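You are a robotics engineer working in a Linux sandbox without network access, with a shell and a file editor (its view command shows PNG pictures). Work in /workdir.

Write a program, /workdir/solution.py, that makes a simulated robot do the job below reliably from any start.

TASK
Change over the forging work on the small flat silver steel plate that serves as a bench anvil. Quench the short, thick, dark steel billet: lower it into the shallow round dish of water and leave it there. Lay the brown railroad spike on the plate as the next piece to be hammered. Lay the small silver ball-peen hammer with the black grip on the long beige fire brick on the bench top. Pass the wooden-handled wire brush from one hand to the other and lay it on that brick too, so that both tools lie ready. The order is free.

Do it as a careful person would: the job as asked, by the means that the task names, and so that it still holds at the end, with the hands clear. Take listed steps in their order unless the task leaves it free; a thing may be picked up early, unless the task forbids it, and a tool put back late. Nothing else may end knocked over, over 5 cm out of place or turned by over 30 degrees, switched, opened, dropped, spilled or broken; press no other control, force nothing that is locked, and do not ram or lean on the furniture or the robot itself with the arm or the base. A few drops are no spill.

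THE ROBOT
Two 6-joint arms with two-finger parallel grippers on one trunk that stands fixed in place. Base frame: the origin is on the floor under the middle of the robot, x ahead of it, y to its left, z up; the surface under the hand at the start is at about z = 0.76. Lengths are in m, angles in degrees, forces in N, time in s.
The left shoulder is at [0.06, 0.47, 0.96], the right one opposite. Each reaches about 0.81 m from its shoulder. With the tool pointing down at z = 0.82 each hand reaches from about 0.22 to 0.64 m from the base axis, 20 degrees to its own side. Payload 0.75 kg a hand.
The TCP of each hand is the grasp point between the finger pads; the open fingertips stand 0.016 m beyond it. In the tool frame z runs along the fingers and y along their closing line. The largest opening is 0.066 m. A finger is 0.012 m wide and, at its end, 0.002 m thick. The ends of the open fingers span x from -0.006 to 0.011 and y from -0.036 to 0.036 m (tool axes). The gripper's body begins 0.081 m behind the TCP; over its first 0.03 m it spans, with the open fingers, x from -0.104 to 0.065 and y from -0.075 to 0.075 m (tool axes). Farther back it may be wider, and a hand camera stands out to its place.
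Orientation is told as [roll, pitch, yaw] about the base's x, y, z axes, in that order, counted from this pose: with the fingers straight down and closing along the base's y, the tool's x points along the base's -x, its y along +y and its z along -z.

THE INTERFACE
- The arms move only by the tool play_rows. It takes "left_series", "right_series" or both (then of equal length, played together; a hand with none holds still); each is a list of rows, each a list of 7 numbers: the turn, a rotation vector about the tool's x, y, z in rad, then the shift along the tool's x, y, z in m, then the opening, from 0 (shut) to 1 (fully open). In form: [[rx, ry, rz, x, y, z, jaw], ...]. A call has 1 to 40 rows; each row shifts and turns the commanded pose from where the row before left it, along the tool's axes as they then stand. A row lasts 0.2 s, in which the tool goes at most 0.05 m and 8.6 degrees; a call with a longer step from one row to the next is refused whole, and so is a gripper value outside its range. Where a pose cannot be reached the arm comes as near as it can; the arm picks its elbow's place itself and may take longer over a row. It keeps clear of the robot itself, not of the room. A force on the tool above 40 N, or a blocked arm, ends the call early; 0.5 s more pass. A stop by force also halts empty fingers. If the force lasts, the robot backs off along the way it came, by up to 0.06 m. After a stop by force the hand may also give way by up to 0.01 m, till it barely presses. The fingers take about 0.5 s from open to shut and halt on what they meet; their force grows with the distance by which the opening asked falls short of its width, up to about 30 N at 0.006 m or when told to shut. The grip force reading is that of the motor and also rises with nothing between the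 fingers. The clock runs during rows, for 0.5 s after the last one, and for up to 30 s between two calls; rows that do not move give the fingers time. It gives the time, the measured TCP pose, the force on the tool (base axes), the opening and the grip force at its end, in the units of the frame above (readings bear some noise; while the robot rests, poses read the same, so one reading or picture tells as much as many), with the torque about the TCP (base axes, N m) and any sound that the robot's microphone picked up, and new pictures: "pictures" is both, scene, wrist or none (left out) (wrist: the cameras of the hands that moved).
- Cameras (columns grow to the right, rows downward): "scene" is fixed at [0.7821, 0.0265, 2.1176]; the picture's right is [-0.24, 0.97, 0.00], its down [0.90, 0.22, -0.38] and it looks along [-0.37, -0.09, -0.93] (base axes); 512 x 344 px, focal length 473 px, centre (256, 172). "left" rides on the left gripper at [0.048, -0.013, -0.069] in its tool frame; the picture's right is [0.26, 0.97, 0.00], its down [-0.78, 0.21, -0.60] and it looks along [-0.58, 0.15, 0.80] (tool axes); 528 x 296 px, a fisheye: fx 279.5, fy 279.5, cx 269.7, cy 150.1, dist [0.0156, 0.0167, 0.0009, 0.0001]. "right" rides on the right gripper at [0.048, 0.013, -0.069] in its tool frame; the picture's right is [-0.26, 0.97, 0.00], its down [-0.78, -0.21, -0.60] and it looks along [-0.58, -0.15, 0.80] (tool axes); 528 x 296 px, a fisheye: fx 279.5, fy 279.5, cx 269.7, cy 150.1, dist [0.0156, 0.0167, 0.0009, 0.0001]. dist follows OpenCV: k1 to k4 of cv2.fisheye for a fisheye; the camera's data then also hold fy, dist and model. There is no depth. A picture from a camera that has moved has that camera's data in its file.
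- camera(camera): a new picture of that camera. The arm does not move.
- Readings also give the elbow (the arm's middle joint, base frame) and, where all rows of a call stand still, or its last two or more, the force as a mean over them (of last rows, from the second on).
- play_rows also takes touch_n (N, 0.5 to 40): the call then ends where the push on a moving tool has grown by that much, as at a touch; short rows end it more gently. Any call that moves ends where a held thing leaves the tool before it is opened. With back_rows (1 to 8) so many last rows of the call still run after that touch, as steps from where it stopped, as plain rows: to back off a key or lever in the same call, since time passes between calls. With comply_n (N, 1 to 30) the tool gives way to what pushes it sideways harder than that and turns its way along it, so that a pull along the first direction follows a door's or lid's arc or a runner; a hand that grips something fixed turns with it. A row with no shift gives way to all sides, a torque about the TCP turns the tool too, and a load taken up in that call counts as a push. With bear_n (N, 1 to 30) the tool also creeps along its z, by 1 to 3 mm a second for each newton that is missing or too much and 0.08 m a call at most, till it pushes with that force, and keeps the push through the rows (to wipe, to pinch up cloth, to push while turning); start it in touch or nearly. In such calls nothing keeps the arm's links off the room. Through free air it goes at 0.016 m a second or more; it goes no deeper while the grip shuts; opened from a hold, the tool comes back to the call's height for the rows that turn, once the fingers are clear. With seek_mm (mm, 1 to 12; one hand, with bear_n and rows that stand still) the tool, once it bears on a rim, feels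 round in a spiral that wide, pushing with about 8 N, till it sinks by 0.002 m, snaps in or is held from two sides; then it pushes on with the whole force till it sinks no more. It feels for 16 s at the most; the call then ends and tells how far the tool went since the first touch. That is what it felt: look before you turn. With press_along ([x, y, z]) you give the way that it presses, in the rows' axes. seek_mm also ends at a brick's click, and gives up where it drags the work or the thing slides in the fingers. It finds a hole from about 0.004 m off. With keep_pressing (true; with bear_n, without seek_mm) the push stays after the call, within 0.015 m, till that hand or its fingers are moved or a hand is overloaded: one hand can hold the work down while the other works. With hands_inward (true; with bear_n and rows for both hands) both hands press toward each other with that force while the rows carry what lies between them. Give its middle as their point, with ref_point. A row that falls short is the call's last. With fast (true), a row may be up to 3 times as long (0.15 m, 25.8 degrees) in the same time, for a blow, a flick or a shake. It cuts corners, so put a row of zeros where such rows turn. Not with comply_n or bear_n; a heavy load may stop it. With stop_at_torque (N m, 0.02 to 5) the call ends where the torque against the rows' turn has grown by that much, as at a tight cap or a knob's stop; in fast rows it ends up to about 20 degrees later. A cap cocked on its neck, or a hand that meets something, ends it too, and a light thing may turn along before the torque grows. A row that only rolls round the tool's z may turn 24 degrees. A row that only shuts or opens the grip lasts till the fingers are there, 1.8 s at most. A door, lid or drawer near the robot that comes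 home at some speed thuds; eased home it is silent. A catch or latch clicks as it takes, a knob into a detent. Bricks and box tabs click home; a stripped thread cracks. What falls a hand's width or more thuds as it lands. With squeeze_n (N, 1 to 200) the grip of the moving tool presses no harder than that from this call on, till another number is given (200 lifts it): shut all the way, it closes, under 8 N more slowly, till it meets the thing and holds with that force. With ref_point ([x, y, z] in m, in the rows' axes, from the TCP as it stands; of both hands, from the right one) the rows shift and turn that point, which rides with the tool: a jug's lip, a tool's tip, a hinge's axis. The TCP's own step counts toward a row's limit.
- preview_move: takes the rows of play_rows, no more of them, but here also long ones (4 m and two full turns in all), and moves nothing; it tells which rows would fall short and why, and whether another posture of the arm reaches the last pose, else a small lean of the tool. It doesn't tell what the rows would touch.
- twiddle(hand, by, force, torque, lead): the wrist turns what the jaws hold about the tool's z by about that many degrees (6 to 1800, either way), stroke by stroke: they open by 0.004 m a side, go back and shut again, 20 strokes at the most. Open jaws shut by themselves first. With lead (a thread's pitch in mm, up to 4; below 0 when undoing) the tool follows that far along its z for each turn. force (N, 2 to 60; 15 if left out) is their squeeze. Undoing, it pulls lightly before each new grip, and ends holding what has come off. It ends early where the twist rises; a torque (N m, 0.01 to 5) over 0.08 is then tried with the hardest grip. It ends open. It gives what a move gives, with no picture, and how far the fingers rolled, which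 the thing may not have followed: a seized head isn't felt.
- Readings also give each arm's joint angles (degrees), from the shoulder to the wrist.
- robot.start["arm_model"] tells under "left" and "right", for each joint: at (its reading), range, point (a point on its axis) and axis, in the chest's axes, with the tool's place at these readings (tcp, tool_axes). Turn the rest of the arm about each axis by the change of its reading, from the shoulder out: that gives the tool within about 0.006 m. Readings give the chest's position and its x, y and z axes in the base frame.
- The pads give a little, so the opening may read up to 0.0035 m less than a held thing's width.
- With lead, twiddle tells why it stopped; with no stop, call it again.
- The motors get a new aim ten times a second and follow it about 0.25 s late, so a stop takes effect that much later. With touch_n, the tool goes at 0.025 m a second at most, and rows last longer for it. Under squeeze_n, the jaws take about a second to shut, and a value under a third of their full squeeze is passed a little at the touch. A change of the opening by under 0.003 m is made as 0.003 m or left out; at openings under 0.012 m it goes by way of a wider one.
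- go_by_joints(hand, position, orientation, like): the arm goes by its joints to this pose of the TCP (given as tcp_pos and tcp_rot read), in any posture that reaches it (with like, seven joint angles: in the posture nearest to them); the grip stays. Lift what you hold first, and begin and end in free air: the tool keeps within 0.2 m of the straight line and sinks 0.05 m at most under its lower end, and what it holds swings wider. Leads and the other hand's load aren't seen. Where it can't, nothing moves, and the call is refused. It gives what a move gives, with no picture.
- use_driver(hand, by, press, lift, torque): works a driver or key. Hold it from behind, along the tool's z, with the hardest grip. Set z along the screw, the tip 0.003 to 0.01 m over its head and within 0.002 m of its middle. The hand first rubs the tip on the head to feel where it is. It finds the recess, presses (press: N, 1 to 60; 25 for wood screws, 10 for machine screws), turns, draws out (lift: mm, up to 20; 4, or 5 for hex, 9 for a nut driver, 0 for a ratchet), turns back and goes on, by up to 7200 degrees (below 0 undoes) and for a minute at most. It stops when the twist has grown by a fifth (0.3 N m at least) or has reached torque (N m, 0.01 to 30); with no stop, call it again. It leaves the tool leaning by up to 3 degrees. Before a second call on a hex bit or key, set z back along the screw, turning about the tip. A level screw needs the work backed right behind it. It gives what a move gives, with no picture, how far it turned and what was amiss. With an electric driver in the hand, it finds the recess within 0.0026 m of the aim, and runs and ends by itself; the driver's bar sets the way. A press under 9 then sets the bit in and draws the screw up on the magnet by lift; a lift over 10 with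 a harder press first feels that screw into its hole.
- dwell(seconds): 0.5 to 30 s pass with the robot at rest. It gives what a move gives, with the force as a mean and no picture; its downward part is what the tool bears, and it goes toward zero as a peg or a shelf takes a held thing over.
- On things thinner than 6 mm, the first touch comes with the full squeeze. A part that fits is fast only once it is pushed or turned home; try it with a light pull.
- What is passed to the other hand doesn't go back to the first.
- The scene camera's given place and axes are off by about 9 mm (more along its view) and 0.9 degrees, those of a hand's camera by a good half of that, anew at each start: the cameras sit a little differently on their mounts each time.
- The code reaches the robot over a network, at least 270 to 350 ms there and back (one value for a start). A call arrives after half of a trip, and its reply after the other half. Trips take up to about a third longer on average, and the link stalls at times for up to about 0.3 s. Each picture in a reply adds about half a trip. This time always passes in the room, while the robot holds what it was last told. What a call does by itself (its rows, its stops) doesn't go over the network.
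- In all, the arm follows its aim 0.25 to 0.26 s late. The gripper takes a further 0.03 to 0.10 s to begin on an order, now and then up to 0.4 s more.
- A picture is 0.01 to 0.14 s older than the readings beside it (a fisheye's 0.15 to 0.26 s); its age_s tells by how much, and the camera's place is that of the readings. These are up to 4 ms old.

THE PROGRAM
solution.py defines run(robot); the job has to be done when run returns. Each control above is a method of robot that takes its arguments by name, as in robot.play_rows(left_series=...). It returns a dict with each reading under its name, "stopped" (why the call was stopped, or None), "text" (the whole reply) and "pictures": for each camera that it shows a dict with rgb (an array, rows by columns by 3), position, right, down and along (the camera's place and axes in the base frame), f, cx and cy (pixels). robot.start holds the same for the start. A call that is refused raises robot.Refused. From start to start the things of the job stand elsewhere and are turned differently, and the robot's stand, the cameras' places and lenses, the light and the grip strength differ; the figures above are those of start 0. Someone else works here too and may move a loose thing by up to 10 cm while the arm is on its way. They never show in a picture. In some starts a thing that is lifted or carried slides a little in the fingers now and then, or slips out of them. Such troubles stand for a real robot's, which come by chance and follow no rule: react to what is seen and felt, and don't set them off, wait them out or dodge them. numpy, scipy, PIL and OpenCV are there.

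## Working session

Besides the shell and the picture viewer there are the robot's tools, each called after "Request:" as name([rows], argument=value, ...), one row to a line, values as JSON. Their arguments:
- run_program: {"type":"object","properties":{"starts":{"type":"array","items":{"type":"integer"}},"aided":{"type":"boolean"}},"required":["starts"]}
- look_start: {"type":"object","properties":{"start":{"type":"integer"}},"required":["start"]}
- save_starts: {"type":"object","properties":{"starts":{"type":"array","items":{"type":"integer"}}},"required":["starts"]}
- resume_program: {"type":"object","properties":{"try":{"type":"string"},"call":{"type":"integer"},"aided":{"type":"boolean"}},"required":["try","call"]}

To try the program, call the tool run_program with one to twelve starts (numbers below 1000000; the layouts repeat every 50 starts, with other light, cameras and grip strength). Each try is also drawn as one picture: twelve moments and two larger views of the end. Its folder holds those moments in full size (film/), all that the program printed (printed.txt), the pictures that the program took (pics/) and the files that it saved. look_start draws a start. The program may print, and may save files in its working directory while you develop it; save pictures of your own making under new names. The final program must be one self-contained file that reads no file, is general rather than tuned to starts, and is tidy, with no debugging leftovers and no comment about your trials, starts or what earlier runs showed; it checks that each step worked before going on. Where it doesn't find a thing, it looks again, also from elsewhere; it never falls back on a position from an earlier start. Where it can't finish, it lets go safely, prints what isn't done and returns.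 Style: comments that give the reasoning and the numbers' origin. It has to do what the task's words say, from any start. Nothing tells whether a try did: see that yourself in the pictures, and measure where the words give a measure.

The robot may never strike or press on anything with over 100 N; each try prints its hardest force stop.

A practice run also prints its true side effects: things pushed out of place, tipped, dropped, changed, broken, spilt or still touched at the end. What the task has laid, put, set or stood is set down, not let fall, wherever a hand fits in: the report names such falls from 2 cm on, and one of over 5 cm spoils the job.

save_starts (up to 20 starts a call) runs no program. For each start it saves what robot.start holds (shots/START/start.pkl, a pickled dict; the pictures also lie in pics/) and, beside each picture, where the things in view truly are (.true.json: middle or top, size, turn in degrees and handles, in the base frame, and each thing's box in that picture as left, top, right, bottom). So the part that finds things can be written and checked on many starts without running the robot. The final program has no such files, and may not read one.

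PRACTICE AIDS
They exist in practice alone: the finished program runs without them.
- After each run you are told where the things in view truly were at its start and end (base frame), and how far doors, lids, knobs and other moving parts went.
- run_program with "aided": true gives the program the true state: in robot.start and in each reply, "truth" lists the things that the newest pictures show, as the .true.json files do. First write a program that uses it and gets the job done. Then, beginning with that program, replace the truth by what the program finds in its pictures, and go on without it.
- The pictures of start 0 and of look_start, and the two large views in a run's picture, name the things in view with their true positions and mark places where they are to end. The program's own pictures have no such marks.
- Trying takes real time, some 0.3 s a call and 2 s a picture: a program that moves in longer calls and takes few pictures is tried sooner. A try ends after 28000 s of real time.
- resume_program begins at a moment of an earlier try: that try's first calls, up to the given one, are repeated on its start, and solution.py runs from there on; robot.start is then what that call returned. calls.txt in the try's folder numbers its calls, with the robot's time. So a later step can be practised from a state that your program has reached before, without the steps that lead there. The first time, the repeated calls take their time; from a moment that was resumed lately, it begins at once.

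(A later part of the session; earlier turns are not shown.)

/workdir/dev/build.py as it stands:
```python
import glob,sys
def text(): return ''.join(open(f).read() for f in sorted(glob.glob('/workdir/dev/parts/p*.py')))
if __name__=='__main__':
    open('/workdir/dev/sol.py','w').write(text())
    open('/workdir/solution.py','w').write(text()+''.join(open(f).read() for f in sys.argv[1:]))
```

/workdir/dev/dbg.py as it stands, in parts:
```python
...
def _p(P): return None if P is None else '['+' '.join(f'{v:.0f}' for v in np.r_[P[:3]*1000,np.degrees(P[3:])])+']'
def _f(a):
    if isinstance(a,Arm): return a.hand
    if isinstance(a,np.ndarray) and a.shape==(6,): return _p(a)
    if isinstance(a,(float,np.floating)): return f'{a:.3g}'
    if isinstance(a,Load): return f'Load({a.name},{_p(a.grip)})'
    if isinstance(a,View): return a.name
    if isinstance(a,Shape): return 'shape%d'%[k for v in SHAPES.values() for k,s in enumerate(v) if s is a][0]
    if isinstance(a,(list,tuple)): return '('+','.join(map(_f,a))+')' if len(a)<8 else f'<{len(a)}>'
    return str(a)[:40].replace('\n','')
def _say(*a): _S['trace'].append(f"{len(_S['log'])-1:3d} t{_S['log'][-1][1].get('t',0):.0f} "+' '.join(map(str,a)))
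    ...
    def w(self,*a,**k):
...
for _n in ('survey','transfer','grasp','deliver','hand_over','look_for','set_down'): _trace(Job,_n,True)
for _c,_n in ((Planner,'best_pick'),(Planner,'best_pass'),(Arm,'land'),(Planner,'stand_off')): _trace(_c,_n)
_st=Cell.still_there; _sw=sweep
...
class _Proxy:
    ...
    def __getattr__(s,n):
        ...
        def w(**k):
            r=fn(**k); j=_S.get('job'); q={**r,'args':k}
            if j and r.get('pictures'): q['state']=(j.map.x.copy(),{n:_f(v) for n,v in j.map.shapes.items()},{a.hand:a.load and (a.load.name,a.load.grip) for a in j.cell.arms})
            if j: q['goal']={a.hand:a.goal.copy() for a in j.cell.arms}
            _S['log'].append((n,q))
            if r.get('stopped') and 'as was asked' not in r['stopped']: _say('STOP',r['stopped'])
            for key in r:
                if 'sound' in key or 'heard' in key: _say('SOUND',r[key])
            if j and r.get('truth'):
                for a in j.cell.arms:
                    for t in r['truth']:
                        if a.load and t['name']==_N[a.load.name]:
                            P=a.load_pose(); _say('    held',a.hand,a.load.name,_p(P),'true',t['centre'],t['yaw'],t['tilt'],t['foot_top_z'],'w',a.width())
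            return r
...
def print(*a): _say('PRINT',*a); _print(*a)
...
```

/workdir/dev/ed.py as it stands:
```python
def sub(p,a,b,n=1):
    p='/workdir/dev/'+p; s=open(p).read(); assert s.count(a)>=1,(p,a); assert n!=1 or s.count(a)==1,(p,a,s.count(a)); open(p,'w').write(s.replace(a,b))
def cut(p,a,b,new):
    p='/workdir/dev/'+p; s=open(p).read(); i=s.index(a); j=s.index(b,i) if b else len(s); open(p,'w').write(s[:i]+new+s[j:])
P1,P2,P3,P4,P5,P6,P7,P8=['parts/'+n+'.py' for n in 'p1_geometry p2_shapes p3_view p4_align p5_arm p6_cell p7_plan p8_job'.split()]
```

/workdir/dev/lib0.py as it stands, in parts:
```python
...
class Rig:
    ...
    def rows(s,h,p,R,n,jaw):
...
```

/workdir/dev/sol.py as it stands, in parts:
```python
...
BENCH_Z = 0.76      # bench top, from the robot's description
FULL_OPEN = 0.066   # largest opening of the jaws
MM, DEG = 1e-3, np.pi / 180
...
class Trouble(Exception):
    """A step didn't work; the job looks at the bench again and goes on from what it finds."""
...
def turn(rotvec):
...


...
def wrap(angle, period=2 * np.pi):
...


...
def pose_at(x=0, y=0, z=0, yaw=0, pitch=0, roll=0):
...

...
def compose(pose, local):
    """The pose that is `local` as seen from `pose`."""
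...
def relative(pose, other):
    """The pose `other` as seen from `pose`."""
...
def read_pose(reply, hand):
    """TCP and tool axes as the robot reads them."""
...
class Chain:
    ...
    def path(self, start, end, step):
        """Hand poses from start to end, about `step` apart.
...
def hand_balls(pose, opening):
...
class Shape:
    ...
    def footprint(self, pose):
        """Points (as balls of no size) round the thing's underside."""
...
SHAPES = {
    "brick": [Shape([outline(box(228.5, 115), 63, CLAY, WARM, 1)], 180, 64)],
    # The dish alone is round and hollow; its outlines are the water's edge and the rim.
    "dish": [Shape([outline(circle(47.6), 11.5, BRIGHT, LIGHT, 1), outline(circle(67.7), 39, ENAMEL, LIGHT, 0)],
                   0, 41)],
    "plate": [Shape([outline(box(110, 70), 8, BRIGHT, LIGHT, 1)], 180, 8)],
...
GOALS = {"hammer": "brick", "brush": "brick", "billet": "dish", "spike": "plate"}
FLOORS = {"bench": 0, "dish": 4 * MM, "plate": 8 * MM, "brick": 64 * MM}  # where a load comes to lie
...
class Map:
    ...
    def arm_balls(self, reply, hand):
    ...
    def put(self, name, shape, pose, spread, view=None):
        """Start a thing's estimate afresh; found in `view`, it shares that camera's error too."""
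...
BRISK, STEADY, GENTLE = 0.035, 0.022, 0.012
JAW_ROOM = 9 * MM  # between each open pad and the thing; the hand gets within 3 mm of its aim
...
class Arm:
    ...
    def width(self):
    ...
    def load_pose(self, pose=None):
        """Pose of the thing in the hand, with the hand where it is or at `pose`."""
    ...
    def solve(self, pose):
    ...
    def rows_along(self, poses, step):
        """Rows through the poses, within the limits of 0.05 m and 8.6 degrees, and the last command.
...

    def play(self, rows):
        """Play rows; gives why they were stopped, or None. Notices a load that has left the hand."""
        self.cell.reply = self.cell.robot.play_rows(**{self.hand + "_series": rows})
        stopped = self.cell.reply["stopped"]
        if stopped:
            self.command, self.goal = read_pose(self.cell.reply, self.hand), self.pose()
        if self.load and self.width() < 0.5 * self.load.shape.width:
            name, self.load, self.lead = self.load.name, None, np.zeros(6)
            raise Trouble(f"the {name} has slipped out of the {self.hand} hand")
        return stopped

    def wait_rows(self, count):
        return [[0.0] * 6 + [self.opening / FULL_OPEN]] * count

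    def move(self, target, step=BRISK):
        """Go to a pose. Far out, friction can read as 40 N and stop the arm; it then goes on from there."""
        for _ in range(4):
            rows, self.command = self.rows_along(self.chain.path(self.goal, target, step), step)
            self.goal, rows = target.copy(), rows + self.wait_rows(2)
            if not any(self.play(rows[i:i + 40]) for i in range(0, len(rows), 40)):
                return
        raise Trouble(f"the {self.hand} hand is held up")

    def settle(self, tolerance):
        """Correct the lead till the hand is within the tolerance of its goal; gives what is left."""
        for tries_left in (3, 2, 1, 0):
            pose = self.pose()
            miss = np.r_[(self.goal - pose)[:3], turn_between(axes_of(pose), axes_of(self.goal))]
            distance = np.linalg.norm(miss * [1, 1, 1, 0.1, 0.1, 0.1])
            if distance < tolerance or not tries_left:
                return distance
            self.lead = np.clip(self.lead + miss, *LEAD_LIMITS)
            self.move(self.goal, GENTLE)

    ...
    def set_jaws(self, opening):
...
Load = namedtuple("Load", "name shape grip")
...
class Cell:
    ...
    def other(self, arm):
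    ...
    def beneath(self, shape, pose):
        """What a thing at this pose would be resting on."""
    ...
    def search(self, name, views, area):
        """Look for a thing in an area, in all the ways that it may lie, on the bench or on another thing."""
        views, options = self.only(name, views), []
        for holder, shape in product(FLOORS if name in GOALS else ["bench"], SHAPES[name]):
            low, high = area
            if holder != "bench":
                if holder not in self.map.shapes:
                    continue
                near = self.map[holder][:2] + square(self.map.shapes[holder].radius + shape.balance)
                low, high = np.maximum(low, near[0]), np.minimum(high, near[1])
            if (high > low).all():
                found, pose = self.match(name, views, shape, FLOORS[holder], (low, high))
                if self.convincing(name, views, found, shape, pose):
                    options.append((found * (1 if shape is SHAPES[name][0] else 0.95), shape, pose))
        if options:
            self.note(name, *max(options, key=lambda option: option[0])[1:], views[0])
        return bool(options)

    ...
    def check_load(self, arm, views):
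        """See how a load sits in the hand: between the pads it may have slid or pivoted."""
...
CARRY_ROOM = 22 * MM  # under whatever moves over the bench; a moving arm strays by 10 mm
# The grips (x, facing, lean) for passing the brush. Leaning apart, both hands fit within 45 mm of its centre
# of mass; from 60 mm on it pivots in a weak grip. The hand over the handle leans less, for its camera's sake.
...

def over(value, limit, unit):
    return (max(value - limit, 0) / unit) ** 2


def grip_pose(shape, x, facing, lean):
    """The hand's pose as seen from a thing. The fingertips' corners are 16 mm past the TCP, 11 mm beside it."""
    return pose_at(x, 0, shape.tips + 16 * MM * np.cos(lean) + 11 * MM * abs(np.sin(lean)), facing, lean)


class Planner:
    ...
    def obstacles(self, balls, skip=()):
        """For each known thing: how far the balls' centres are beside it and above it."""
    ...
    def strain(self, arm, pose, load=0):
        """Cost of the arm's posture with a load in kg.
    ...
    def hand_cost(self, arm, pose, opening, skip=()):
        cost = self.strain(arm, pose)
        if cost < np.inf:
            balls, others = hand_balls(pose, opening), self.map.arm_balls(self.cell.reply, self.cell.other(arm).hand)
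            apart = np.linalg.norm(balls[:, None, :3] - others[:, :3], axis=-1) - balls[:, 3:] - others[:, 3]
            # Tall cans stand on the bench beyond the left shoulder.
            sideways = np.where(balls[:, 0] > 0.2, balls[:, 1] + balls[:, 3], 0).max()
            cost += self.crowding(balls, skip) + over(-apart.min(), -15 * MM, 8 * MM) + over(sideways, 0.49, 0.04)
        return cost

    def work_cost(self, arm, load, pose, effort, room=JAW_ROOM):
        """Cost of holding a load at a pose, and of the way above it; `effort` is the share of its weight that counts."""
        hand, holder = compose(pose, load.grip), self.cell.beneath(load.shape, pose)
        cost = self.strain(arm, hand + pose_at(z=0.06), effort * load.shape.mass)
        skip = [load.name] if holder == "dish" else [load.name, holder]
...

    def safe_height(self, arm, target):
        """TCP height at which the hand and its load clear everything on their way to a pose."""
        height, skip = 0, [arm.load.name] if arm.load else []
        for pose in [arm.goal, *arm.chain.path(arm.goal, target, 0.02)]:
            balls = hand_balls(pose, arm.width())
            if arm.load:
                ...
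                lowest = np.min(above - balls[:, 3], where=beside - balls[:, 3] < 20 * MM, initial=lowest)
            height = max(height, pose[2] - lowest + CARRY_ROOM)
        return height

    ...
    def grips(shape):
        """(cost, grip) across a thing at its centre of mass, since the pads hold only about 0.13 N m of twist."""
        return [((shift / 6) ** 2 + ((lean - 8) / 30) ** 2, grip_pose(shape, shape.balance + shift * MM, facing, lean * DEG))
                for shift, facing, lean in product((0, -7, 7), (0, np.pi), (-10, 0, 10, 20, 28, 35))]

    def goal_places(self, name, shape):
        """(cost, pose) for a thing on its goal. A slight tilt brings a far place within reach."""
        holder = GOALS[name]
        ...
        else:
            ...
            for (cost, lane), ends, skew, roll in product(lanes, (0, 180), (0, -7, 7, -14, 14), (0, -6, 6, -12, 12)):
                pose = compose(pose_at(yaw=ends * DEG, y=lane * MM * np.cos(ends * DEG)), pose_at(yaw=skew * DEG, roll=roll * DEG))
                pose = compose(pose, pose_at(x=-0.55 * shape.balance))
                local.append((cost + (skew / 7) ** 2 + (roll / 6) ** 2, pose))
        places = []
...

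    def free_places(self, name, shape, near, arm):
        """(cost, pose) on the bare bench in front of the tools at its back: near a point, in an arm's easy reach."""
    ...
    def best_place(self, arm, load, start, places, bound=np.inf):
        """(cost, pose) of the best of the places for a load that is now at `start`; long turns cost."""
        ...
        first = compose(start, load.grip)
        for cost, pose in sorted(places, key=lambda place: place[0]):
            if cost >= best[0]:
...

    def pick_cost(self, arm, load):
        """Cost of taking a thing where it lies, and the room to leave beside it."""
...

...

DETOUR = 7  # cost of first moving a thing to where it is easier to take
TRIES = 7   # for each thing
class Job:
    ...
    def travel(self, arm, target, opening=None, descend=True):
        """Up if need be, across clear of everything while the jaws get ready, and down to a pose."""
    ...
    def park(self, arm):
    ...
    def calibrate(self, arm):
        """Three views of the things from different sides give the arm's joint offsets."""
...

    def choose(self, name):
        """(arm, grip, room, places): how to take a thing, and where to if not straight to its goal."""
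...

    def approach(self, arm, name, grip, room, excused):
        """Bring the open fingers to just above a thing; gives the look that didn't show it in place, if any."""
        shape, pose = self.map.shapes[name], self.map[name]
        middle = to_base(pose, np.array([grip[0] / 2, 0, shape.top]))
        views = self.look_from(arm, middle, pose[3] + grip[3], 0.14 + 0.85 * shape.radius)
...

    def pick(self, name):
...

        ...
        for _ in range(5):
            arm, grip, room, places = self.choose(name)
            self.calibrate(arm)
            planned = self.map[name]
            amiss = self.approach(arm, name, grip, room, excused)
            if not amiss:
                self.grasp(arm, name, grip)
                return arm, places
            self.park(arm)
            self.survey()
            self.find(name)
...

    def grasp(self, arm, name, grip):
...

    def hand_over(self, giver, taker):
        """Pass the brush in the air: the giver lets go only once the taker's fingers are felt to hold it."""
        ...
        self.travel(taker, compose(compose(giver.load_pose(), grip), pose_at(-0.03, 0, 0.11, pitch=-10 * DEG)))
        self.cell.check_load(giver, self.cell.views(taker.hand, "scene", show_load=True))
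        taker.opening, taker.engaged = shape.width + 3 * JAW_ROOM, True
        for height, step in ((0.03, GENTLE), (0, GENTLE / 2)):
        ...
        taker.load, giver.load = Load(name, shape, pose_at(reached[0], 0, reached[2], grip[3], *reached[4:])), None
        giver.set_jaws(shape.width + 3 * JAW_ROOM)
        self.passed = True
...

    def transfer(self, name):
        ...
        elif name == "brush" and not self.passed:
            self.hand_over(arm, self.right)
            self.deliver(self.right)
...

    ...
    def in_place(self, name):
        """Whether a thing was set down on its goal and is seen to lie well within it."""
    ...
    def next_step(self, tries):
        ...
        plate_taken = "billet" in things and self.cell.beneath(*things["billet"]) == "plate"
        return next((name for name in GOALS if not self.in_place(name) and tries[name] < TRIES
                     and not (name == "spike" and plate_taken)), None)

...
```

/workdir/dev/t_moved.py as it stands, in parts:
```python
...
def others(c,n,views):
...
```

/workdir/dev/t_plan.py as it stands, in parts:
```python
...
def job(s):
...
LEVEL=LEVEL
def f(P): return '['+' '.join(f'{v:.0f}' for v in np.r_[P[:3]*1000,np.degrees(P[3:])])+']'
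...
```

```bash
cd /workdir/dev; cat > edit8.py <<'E'
from ed import *
# ---- planner
cut(P7,'# The grips (x, facing, lean) for passing','\n\ndef over(','''# The grips (x in mm, facing and lean in degrees) for passing the brush. Leaning apart, two hands fit
# within 45 mm of its centre of mass; from 60 mm on it pivots in a weak grip.
PASS_GRIPS = ((10, 0, 35), (10, 180, -26), (10, 180, -12), (80, 180, 46), (80, 180, 30), (80, 0, -26), (80, 0, -14))
''')
sub(P7,'''def grip_pose(shape, x, facing, lean):
    """The hand's pose as seen from a thing. The fingertips' corners are 16 mm past the TCP, 11 mm beside it."""
    return pose_at(x, 0, shape.tips + 16 * MM * np.cos(lean) + 11 * MM * abs(np.sin(lean)), facing, lean)
''','''def apart(balls, others):
    return (np.linalg.norm(balls[:, None, :3] - others[:, :3], axis=-1) - balls[:, 3:] - others[:, 3]).min()


def grip_pose(shape, x, facing, lean):
    """The hand's pose as seen from a thing. The fingertips' corners are 16 mm past the TCP, 11 mm beside it."""
    height = shape.tips + 16 * MM * np.cos(lean * DEG) + 11 * MM * abs(np.sin(lean * DEG))
    return pose_at(x * MM, 0, height, facing * DEG, lean * DEG)
''')
sub(P7,'''            balls, others = hand_balls(pose, opening), self.map.arm_balls(self.cell.reply, self.cell.other(arm).hand)
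            apart = np.linalg.norm(balls[:, None, :3] - others[:, :3], axis=-1) - balls[:, 3:] - others[:, 3]
''','''            balls = hand_balls(pose, opening)
            between = apart(balls, self.map.arm_balls(self.cell.reply, self.cell.other(arm).hand))
''')
sub(P7,'over(-apart.min(), -15 * MM, 8 * MM)','over(-between, -15 * MM, 8 * MM)')
sub(P7,'''        """Cost of holding a load at a pose, and of the way above it; `effort` is the share of its weight that counts."""''',
'''        """Cost of holding a load at a pose and just above it; `effort` is the share of its weight that counts."""''')
sub(P7,'''        height, skip = 0, [arm.load.name] if arm.load else []
''','''        height, skip, room = 0, [], CARRY_ROOM
        if arm.load:  # held off its centre of mass, it may droop
            skip, room = [arm.load.name], room + abs(arm.load.grip[0] - arm.load.shape.balance) / 2
''')
sub(P7,'pose[2] - lowest + CARRY_ROOM','pose[2] - lowest + room')
cut(P7,'        return [((shift / 6) ** 2','\n    def goal_places','''        return [((shift / 6) ** 2 + ((lean - 8) / 30) ** 2, grip_pose(shape, shape.balance / MM + shift, facing, lean))
                for shift, facing, lean in product((0, -7, 7), (0, 180), (-10, 0, 10, 20, 28, 35))]
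''')
sub(P7,'''                pose = compose(pose_at(yaw=ends * DEG, y=lane * MM * np.cos(ends * DEG)), pose_at(yaw=skew * DEG, roll=roll * DEG))
                pose = compose(pose, pose_at(x=-0.55 * shape.balance))
''','''                pose = pose_at(y=lane * MM * np.cos(ends * DEG), yaw=(ends + skew) * DEG, roll=roll * DEG)
                pose = compose(pose, pose_at(x=-0.55 * shape.balance))
''')
cut(P7,'    def pick_cost(',None,'''    def picks(self, name, start, arms, grips):
        """Ways to take a thing that lies at `start`, cheapest first."""
        picks = []
        for arm, (cost, grip) in product(arms, grips):
            load = Load(name, self.map.shapes[name], grip)
            picks.append(min((Way(cost + extra + self.work_cost(arm, load, start, 1, room), arm, grip, room, None)
                              for room, extra in ((JAW_ROOM, 0), (5 * MM, 1.5))), key=cost_of))
        return sorted(picks, key=cost_of)

    def best_pick(self, name, start, arms, places):
        """The best way to take a thing to one of the places with one hand."""
        shape, best = self.map.shapes[name], NO_WAY
        for pick in self.picks(name, start, arms, self.grips(shape)):
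            cost, place = self.best_place(pick.arm, Load(name, shape, pick.grip), start, places, best.cost - pick.cost)
            if place is not None:
                best = pick._replace(cost=pick.cost + cost, place=place)
        return best

    def passing_places(self, load):
        """(cost, pose) of the brush between the arms, the held end to the left, low over the bench."""
        places, yaw = [], 90 * np.sign(load.grip[0] - load.shape.balance)
        for x, y, skew in product((0.3, 0.33, 0.36, 0.39), (-0.09, -0.03, 0.03), (0, -15, 15)):
            pose = compose(pose_at(x, y, BENCH_Z, (yaw + skew) * DEG), pose_at(x=-load.shape.balance))
            lift = max([0] + [-np.min(above, where=beside < 20 * MM, initial=0)
                              for _, beside, above in self.obstacles(load.shape.footprint(pose), [load.name])])
            pose[2] += lift + 30 * MM
            places.append((lift / 0.02 + (skew / 15) ** 2 + over(-x, -0.36, 0.04) + ((y + 0.03) / 0.08) ** 2, pose))
        return places

    def best_handover(self, giver, load, start, bound=NO_WAY.cost):
        """Where and how the other hand best takes over a load, so that it can go on to the goal with it."""
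        taker, best, opening = self.cell.other(giver), NO_WAY._replace(cost=bound), load.shape.width + 3 * JAW_ROOM
        spots, goals = self.passing_places(load), self.goal_places(load.name, load.shape)
        for grip in (grip_pose(load.shape, *grip) for grip in PASS_GRIPS):
            if apart(hand_balls(load.grip, opening), hand_balls(grip, opening)) > 7 * MM:
                places = [(cost + self.strain(taker, compose(pose, grip)), pose) for cost, pose in spots]
                there, place = self.best_place(giver, load, start, places, best.cost)
                if place is not None:
                    onward, goal = self.best_place(taker, load._replace(grip=grip), place, goals, best.cost - there)
                    if goal is not None:
                        best = Way(there + onward, taker, grip, 1.5 * JAW_ROOM, place)
        return best

    def best_pass(self, name, start, giver):
        """The best way to take a thing so that it can be passed on."""
        shape, best = self.map.shapes[name], NO_WAY
        for pick in self.picks(name, start, [giver], [(0, grip_pose(shape, *grip)) for grip in PASS_GRIPS]):
            if pick.cost < best.cost:
                onward = self.best_handover(giver, Load(name, shape, pick.grip), start, best.cost - pick.cost)
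                if onward.arm:
                    best = pick._replace(cost=pick.cost + onward.cost, place=onward.place)
        return best
''')
sub(P7,'''

def over(''','''
# How an arm takes a thing, with `room` beside each open pad, and where the thing is to go.
Way = namedtuple("Way", "cost arm grip room place")
NO_WAY = Way(60, None, None, None, None)


def cost_of(option):
    return option[0]


def over(''')
sub(P7,'key=lambda option: option[0]','key=cost_of',n=0)
sub(P7,'key=lambda place: place[0]','key=cost_of')
# ---- job
sub(P8,'DETOUR = 7 ','DETOUR = 6 ')
cut(P8,'    def choose(self, name):','    def approach(','''    def direct_way(self, name, pose):
        """The best way to take a thing that lies at a pose on to its goal."""
        if name == "brush" and not self.passed:
            return self.plan.best_pass(name, pose, self.left)
        arms = [self.right] if name == "brush" else self.cell.arms
        return self.plan.best_pick(name, pose, arms, self.plan.goal_places(name, self.map.shapes[name]))

    def choose(self, name):
        """How to take a thing, and to which places on the bench if it isn't to go straight to its goal."""
        shape, pose, holder = self.map.shapes[name], self.map[name], GOALS[name]
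        way = self.direct_way(name, pose)
        if way is NO_WAY or (way.cost > DETOUR and name not in self.relayed):
            arms = [self.right] if name == "brush" and self.passed else self.cell.arms
            worker = min(arms, key=lambda arm: np.linalg.norm(self.map[holder][:3] - arm.chain.shoulder))
            worker = self.left if name == "brush" and not self.passed else worker
            places = self.plan.free_places(name, shape, worker.chain.shoulder * [1, 0.6, 1] + [0.3, 0, 0], worker)
            relay = self.plan.best_pick(name, pose, arms, places)
            if relay is not NO_WAY:
                after = self.direct_way(name, relay.place)
                if after is NO_WAY:  # the goal itself is the trouble: what lies on it has to be laid anew
                    self.laid -= {other for other in GOALS if GOALS[other] == holder}
                in_the_way = way is NO_WAY and self.cell.beneath(shape, pose) != "bench"
                if in_the_way or DETOUR + relay.cost + after.cost < way.cost:
                    return relay, places
        if way is NO_WAY:
            raise Trouble(f"no way was found to take the {name} to the {holder}")
        return way, None

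''')
sub(P8,'''    def approach(self, arm, name, grip, room, excused):
        """Bring the open fingers to just above a thing; gives the look that didn't show it in place, if any."""
        shape, pose = self.map.shapes[name], self.map[name]
''','''    def approach(self, name, way, excused):
        """Bring the open fingers to just above a thing; gives the look that didn't show it in place, if any."""
        shape, pose, (_, arm, grip, room, _) = self.map.shapes[name], self.map[name], way
''')
sub(P8,'''            arm, grip, room, places = self.choose(name)
            self.calibrate(arm)
            planned = self.map[name]
            amiss = self.approach(arm, name, grip, room, excused)
            if not amiss:
                self.grasp(arm, name, grip)
                return arm, places
            self.park(arm)
''','''            way, places = self.choose(name)
            self.calibrate(way.arm)
            planned = self.map[name]
            amiss = self.approach(name, way, excused)
            if not amiss:
                self.grasp(way.arm, name, way.grip)
                return way.arm, places
            self.park(way.arm)
''')
cut(P8,'    def hand_over(','        self.cell.check_load(','''    def hand_over(self, giver):
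        """Pass the brush in the air: the giver lets go only once the taker's fingers are felt to hold it."""
        name, shape, held = giver.load
        _, taker, grip, room, place = self.plan.best_handover(giver, giver.load, giver.load_pose())
        if taker is None:
            raise Trouble(f"there is no place to pass the {name} at")
        self.travel(giver, compose(place, held))
        giver.settle(3 * MM)
        self.travel(taker, compose(compose(giver.load_pose(), grip), pose_at(z=0.11)))
''')
sub(P8,'shape.width + 3 * JAW_ROOM, True','min(shape.width + 2 * room, FULL_OPEN), True')
sub(P8,'giver.set_jaws(shape.width + 3 * JAW_ROOM)','giver.set_jaws(shape.width + 2 * room)')
sub(P8,'self.hand_over(arm, self.right)','self.hand_over(arm)')
sub(P8,'''        return next((name for name in GOALS if not self.in_place(name) and tries[name] < TRIES
                     and not (name == "spike" and plate_taken)), None)''','''        steps = [name for name in GOALS if not self.in_place(name) and tries[name] < TRIES
                 and not (name == "spike" and plate_taken)]
        # After two tries the others have their turn, in case one of them is in the way.
        return min(steps, key=lambda name: tries[name] // 2, default=None)''')
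# ---- arm
cut(P5,'    def play(self, rows):','    def wait_rows','''    def play(self, rows):
        """Play rows; gives why they were stopped, or None. Notices a load that has left the hand."""
        fell_short = False
        for first in range(0, len(rows), 40):
            reply = self.cell.reply = self.cell.robot.play_rows(**{self.hand + "_series": rows[first:first + 40]})
            fell_short |= "out of reach" in reply["text"]
            if reply["stopped"]:
                break
        tcp, tool = read_pose(reply, self.hand)
        if reply["stopped"]:
            self.command, self.goal = (tcp, tool), self.pose()
        elif fell_short:  # the robot has cut the command back to what it could reach
            self.command = tcp + self.lead[:3], turn(self.lead[3:]) @ tool
        if self.load and self.width() < 0.4 * self.load.shape.width:
            name, self.load, self.lead = self.load.name, None, np.zeros(6)
            raise Trouble(f"the {name} has slipped out of the {self.hand} hand")
        return reply["stopped"]

''')
cut(P5,'    def move(self','    def settle','''    def move(self, target, step=BRISK):
        """Go to a pose. Far out, friction can read as 40 N and stop the arm; it then goes on from there.

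        Empty fingers that are stopped down among the things have met one, and don't press on.
        """
        for _ in range(1 if self.engaged and not self.load else 4):
            rows, self.command = self.rows_along(self.chain.path(self.goal, target, step), step)
            self.goal = target.copy()
            if not self.play(rows + self.wait_rows(2)):
                return
        raise Trouble(f"the {self.hand} hand is held up")

''')
sub('dbg.py',"(Planner,'best_pick'),(Planner,'best_pass')","(Planner,'best_pick'),(Planner,'best_pass'),(Job,'choose')")
sub('dbg.py',"    if isinstance(a,View):","    if isinstance(a,Way): return f'Way({a.cost:.1f},{_f(a.arm)},{_p(a.grip)},{_p(a.place)})'\n    if isinstance(a,View):")
sub('dbg.py',"""            for key in r:
""","""            for key in r:
                if 'reach' in key: _say('SHORT',key[:6],r[key])
""")
E
python3 edit8.py; cat > t_plan3.py <<'E'
from t_plan import *
def wr(a,P): q=np.degrees(a.solve(P)); return f'e{q[2]:.0f} w{q[4]:.0f} r{q[5]:.0f}'
def gs(g): return f'({g[0]*1000:.0f},{np.degrees(g[4]):.0f})'
var=int(sys.argv[1])
for s in map(int,sys.argv[2:]) if sys.argv[2:] else range(40):
    j=job(s); line=f'{s:2d}'; t0=time.time(); P=j.plan
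    for n in GOALS:
        sh=SHAPES[n][var if n=='brush' else 0]; j.map.put(n,sh,j.map[n],LEVEL); line+=f' | {n[:3]}'
        for k in range(3):
            try: w,places=j.choose(n)
            except Trouble as e: line+=' NO WAY'; break
            line+=f' {w.cost:.1f} {w.arm.hand[0]}'
            if not places: break
            line+=f' RELAY({j.direct_way(n,j.map[n]).cost:.0f}) {f(w.place)[1:-9]}'; j.map.put(n,sh,w.place,LEVEL); j.relayed.add(n)
        p=w.place
        if n=='brush':
            h=P.best_handover(w.arm,Load(n,sh,w.grip),j.map[n]); c,p=P.best_place(j.right,Load(n,sh,h.grip),h.place,P.goal_places(n,sh)); rel=relative(j.map['brick'],p)
            line+=f' {gs(w.grip)} {wr(w.arm,compose(j.map[n],w.grip))} > {gs(h.grip)} lay {c:.1f} {wr(j.right,compose(p,h.grip))} v{rel[1]*1000:.0f} s{np.degrees(wrap(rel[3],np.pi)):.0f} t{np.degrees(np.abs(rel[4:]).max()):.0f}'
        j.map.put(n,sh,pose_at(*p[:2],BENCH_Z+FLOORS[GOALS[n]],p[3]),LEVEL)
    print(line,round(time.time()-t0),flush=True)
E
python3 build.py; (python3 t_plan3.py 0 $(seq 0 19) > /tmp/a.txt 2>&1 & python3 t_plan3.py 0 $(seq 20 39) > /tmp/b.txt 2>&1; wait); cat /tmp/a.txt /tmp/b.txt
```

```text
 0 | ham 0.1 r | bru 2.7 l (80,30) e144 w25 r-128 > (10,-26) lay 1.1 e103 w41 r109 v31 s0 t0 | bil 2.4 r RELAY(17) 280 80 760 0.0 l | spi 0.0 r 7
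 1 | ham 0.0 r | bru 3.0 l (10,35) e132 w24 r-124 > (80,-26) lay 2.0 e64 w70 r76 v-31 s0 t6 | bil 2.7 l | spi 0.2 l 4
 2 | ham 0.5 r | bru 1.8 l (10,35) e123 w21 r-112 > (80,46) lay 1.0 e120 w38 r118 v-31 s0 t0 | bil 3.0 r RELAY(21) 280 80 760 0.0 l | spi 0.0 r 6
 3 | ham 0.1 r | bru 3.1 l (10,35) e139 w27 r-133 > (80,-14) lay 1.5 e61 w78 r73 v31 s0 t0 | bil 0.0 l | spi 0.0 l 3
 4 | ham 0.7 r | bru 2.4 l (80,-26) e129 w31 r71 > (10,35) lay 1.3 e97 w32 r68 v-31 s0 t0 | bil 1.4 l | spi 0.9 l 4
 5 | ham 1.4 r | bru 11.9 l (10,35) e123 w16 r-110 > (80,-26) lay 10.5 e58 w65 r78 v33 s-7 t12 | bil 2.8 l | spi 0.9 r 8
 6 | ham 0.3 r | bru 4.3 l (10,-26) e135 w22 r78 > (80,30) lay 2.5 e62 w72 r95 v-31 s0 t0 | bil 0.0 l | spi 0.0 l 4
 7 | ham 0.0 r | bru 1.7 l (10,35) e136 w30 r-132 > (80,-26) lay 0.5 e106 w46 r94 v31 s0 t0 | bil 2.8 l | spi 0.2 l 3
 8 | ham 0.0 r | bru 1.6 l (10,35) e132 w24 r-124 > (80,-26) lay 0.6 e67 w68 r89 v31 s0 t0 | bil 2.8 l | spi 0.8 r 4
 9 | ham 0.2 r | bru 2.3 l (10,-26) e119 w24 r99 > (80,30) lay 0.9 e120 w17 r22 v31 s0 t0 | bil 0.0 l | spi 0.0 l 3
10 | ham 0.2 r | bru 3.3 l (10,35) e117 w21 r-103 > (80,-14) lay 2.1 e67 w73 r60 v-31 s0 t6 | bil 2.8 l | spi 0.2 l 3
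11 | ham 0.6 r | bru 2.1 l (10,35) e127 w22 r-117 > (80,46) lay 1.2 e111 w52 r120 v-31 s0 t0 | bil 0.0 l | spi 0.0 l 3
12 | ham 0.1 r | bru 4.1 l (80,-26) e89 w78 r-4 > (10,35) lay 1.5 e62 w67 r-91 v31 s0 t0 | bil 0.0 l | spi 0.0 l 2
13 | ham 0.0 r | bru 1.3 l (10,35) e123 w21 r-112 > (80,-26) lay 0.5 e107 w43 r98 v31 s0 t0 | bil 3.0 r RELAY(21) 280 80 760 0.0 l | spi 0.0 r 6
14 | ham 0.2 r | bru 3.2 l (80,-26) e108 w56 r50 > (10,35) lay 1.7 e64 w62 r-85 v29 s-7 t0 | bil 3.5 l | spi 0.2 l 5
15 | ham 0.1 r | bru 1.3 l (10,35) e114 w20 r-96 > (80,-26) lay 0.5 e76 w58 r100 v31 s0 t0 | bil 2.5 r RELAY(23) 280 80 760 0.2 l | spi 0.0 r 6
16 | ham 0.0 r | bru 2.1 l (10,35) e127 w19 r-116 > (80,-26) lay 1.2 e62 w79 r73 v31 s0 t0 | bil 2.4 r RELAY(60) 280 80 760 0.0 l | spi 0.2 r 6
17 | ham 0.3 r | bru 3.7 l (80,-26) e142 w29 r60 > (10,35) lay 2.4 e118 w16 r54 v-29 s-7 t0 | bil 2.9 r RELAY(21) 320 80 760 0.0 l | spi 0.4 r 7
18 | ham 0.1 r | bru 3.0 l (80,-26) e131 w47 r43 > (10,35) lay 1.2 e80 w71 r-111 v31 s0 t0 | bil 2.8 l | spi 0.2 l 4
19 | ham 0.2 r | bru 1.4 l (10,35) e123 w21 r-112 > (80,-26) lay 0.5 e70 w62 r100 v-31 s0 t0 | bil 2.9 r RELAY(25) 320 80 760 3.0 l | spi 0.7 r 7
20 | ham 0.1 r | bru 3.7 l (10,35) e132 w24 r-124 > (80,-14) lay 2.0 e66 w72 r63 v31 s0 t6 | bil 2.8 l | spi 0.2 l 4
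21 | ham 0.1 r | bru 4.0 l (10,35) e132 w24 r-124 > (80,-26) lay 3.0 e59 w74 r72 v31 s0 t6 | bil 2.8 l | spi 0.2 l 5
22 | ham 0.3 r | bru 2.5 l (80,-26) e135 w37 r55 > (10,35) lay 1.1 e82 w60 r98 v31 s0 t0 | bil 3.0 r RELAY(21) 280 80 760 0.0 l | spi 0.0 r 7
23 | ham 0.3 r | bru 1.3 l (10,35) e114 w22 r-100 > (80,46) lay 0.6 e111 w22 r-104 v-31 s0 t0 | bil 3.0 r RELAY(60) 320 80 760 5.2 l | spi 0.0 r 7
24 | ham 0.1 r | bru 2.9 l (80,-26) e144 w33 r51 > (10,35) lay 1.2 e111 w18 r-49 v31 s0 t0 | bil 0.0 l | spi 0.3 l 3
25 | ham 0.3 r | bru 4.1 l (10,-26) e140 w22 r70 > (80,30) lay 2.0 e66 w68 r92 v31 s0 t0 | bil 2.9 r RELAY(21) 320 80 760 0.0 l | spi 0.2 r 8
26 | ham 0.1 r | bru 2.1 l (10,-26) e126 w19 r98 > (80,30) lay 0.7 e101 w63 r-116 v31 s0 t0 | bil 2.9 r RELAY(21) 320 80 760 0.0 l | spi 0.6 r 7
27 | ham 1.0 r | bru 2.0 l (80,-26) e138 w19 r78 > (10,35) lay 0.9 e73 w53 r80 v31 s0 t0 | bil 20.3 l | spi 0.5 l 5
28 | ham 0.1 r | bru 2.2 l (10,35) e131 w28 r-125 > (80,-14) lay 0.9 e67 w77 r66 v-31 s0 t0 | bil 2.8 l | spi 0.2 l 4
29 | ham 0.6 r | bru 3.2 l (10,-26) e93 w76 r-4 > (80,30) lay 0.8 e110 w33 r72 v-31 s0 t0 | bil 2.9 r RELAY(21) 320 80 760 0.0 l | spi 0.5 r 5
30 | ham 0.1 r | bru 3.5 l (80,30) e142 w26 r-125 > (10,-26) lay 1.3 e68 w82 r59 v-31 s0 t0 | bil 7.4 r | spi 0.0 r 8
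31 | ham 0.1 r | bru 2.8 l (80,-26) e128 w20 r93 > (10,35) lay 1.6 e119 w17 r-59 v31 s0 t0 | bil 3.2 r RELAY(21) 280 80 760 0.0 l | spi 0.0 r 7
32 | ham 0.1 r | bru 2.2 l (10,-26) e136 w39 r51 > (80,30) lay 0.7 e72 w75 r-109 v-31 s0 t0 | bil 0.0 l | spi 0.0 l 4
33 | ham 0.0 r | bru 2.4 l (80,-26) e148 w25 r57 > (10,35) lay 1.1 e86 w57 r-98 v-31 s0 t0 | bil 2.8 l | spi 0.2 l 3
34 | ham 0.3 r | bru 2.0 l (80,-26) e145 w27 r58 > (10,35) lay 1.1 e68 w66 r95 v-31 s0 t0 | bil 2.9 r RELAY(21) 320 80 760 0.0 l | spi 0.0 r 6
35 | ham 0.3 r | bru 3.3 l (80,-26) e156 w21 r51 > (10,35) lay 1.2 e71 w69 r101 v31 s0 t0 | bil 0.0 l | spi 0.0 l 3
36 | ham 0.0 r | bru 1.5 l (10,35) e124 w20 r-112 > (80,-26) lay 0.7 e116 w32 r116 v31 s0 t0 | bil 0.0 l | spi 0.0 l 3
37 | ham 0.7 r | bru 2.0 l (80,-26) e115 w35 r82 > (10,35) lay 0.9 e75 w49 r75 v31 s0 t0 | bil 14.3 r RELAY(60) 280 80 760 0.6 l | spi 1.4 r 7
38 | ham 0.0 r | bru 3.3 l (80,-26) e150 w33 r45 > (10,35) lay 1.1 e105 w49 r-103 v-31 s0 t0 | bil 0.0 l | spi 0.0 l 3
39 | ham 0.6 r | bru 3.4 l (80,-26) e133 w32 r66 > (10,35) lay 1.3 e103 w31 r74 v31 s0 t0 | bil 4.3 r RELAY(21) 320 80 760 0.0 l | spi 1.5 r 8
```

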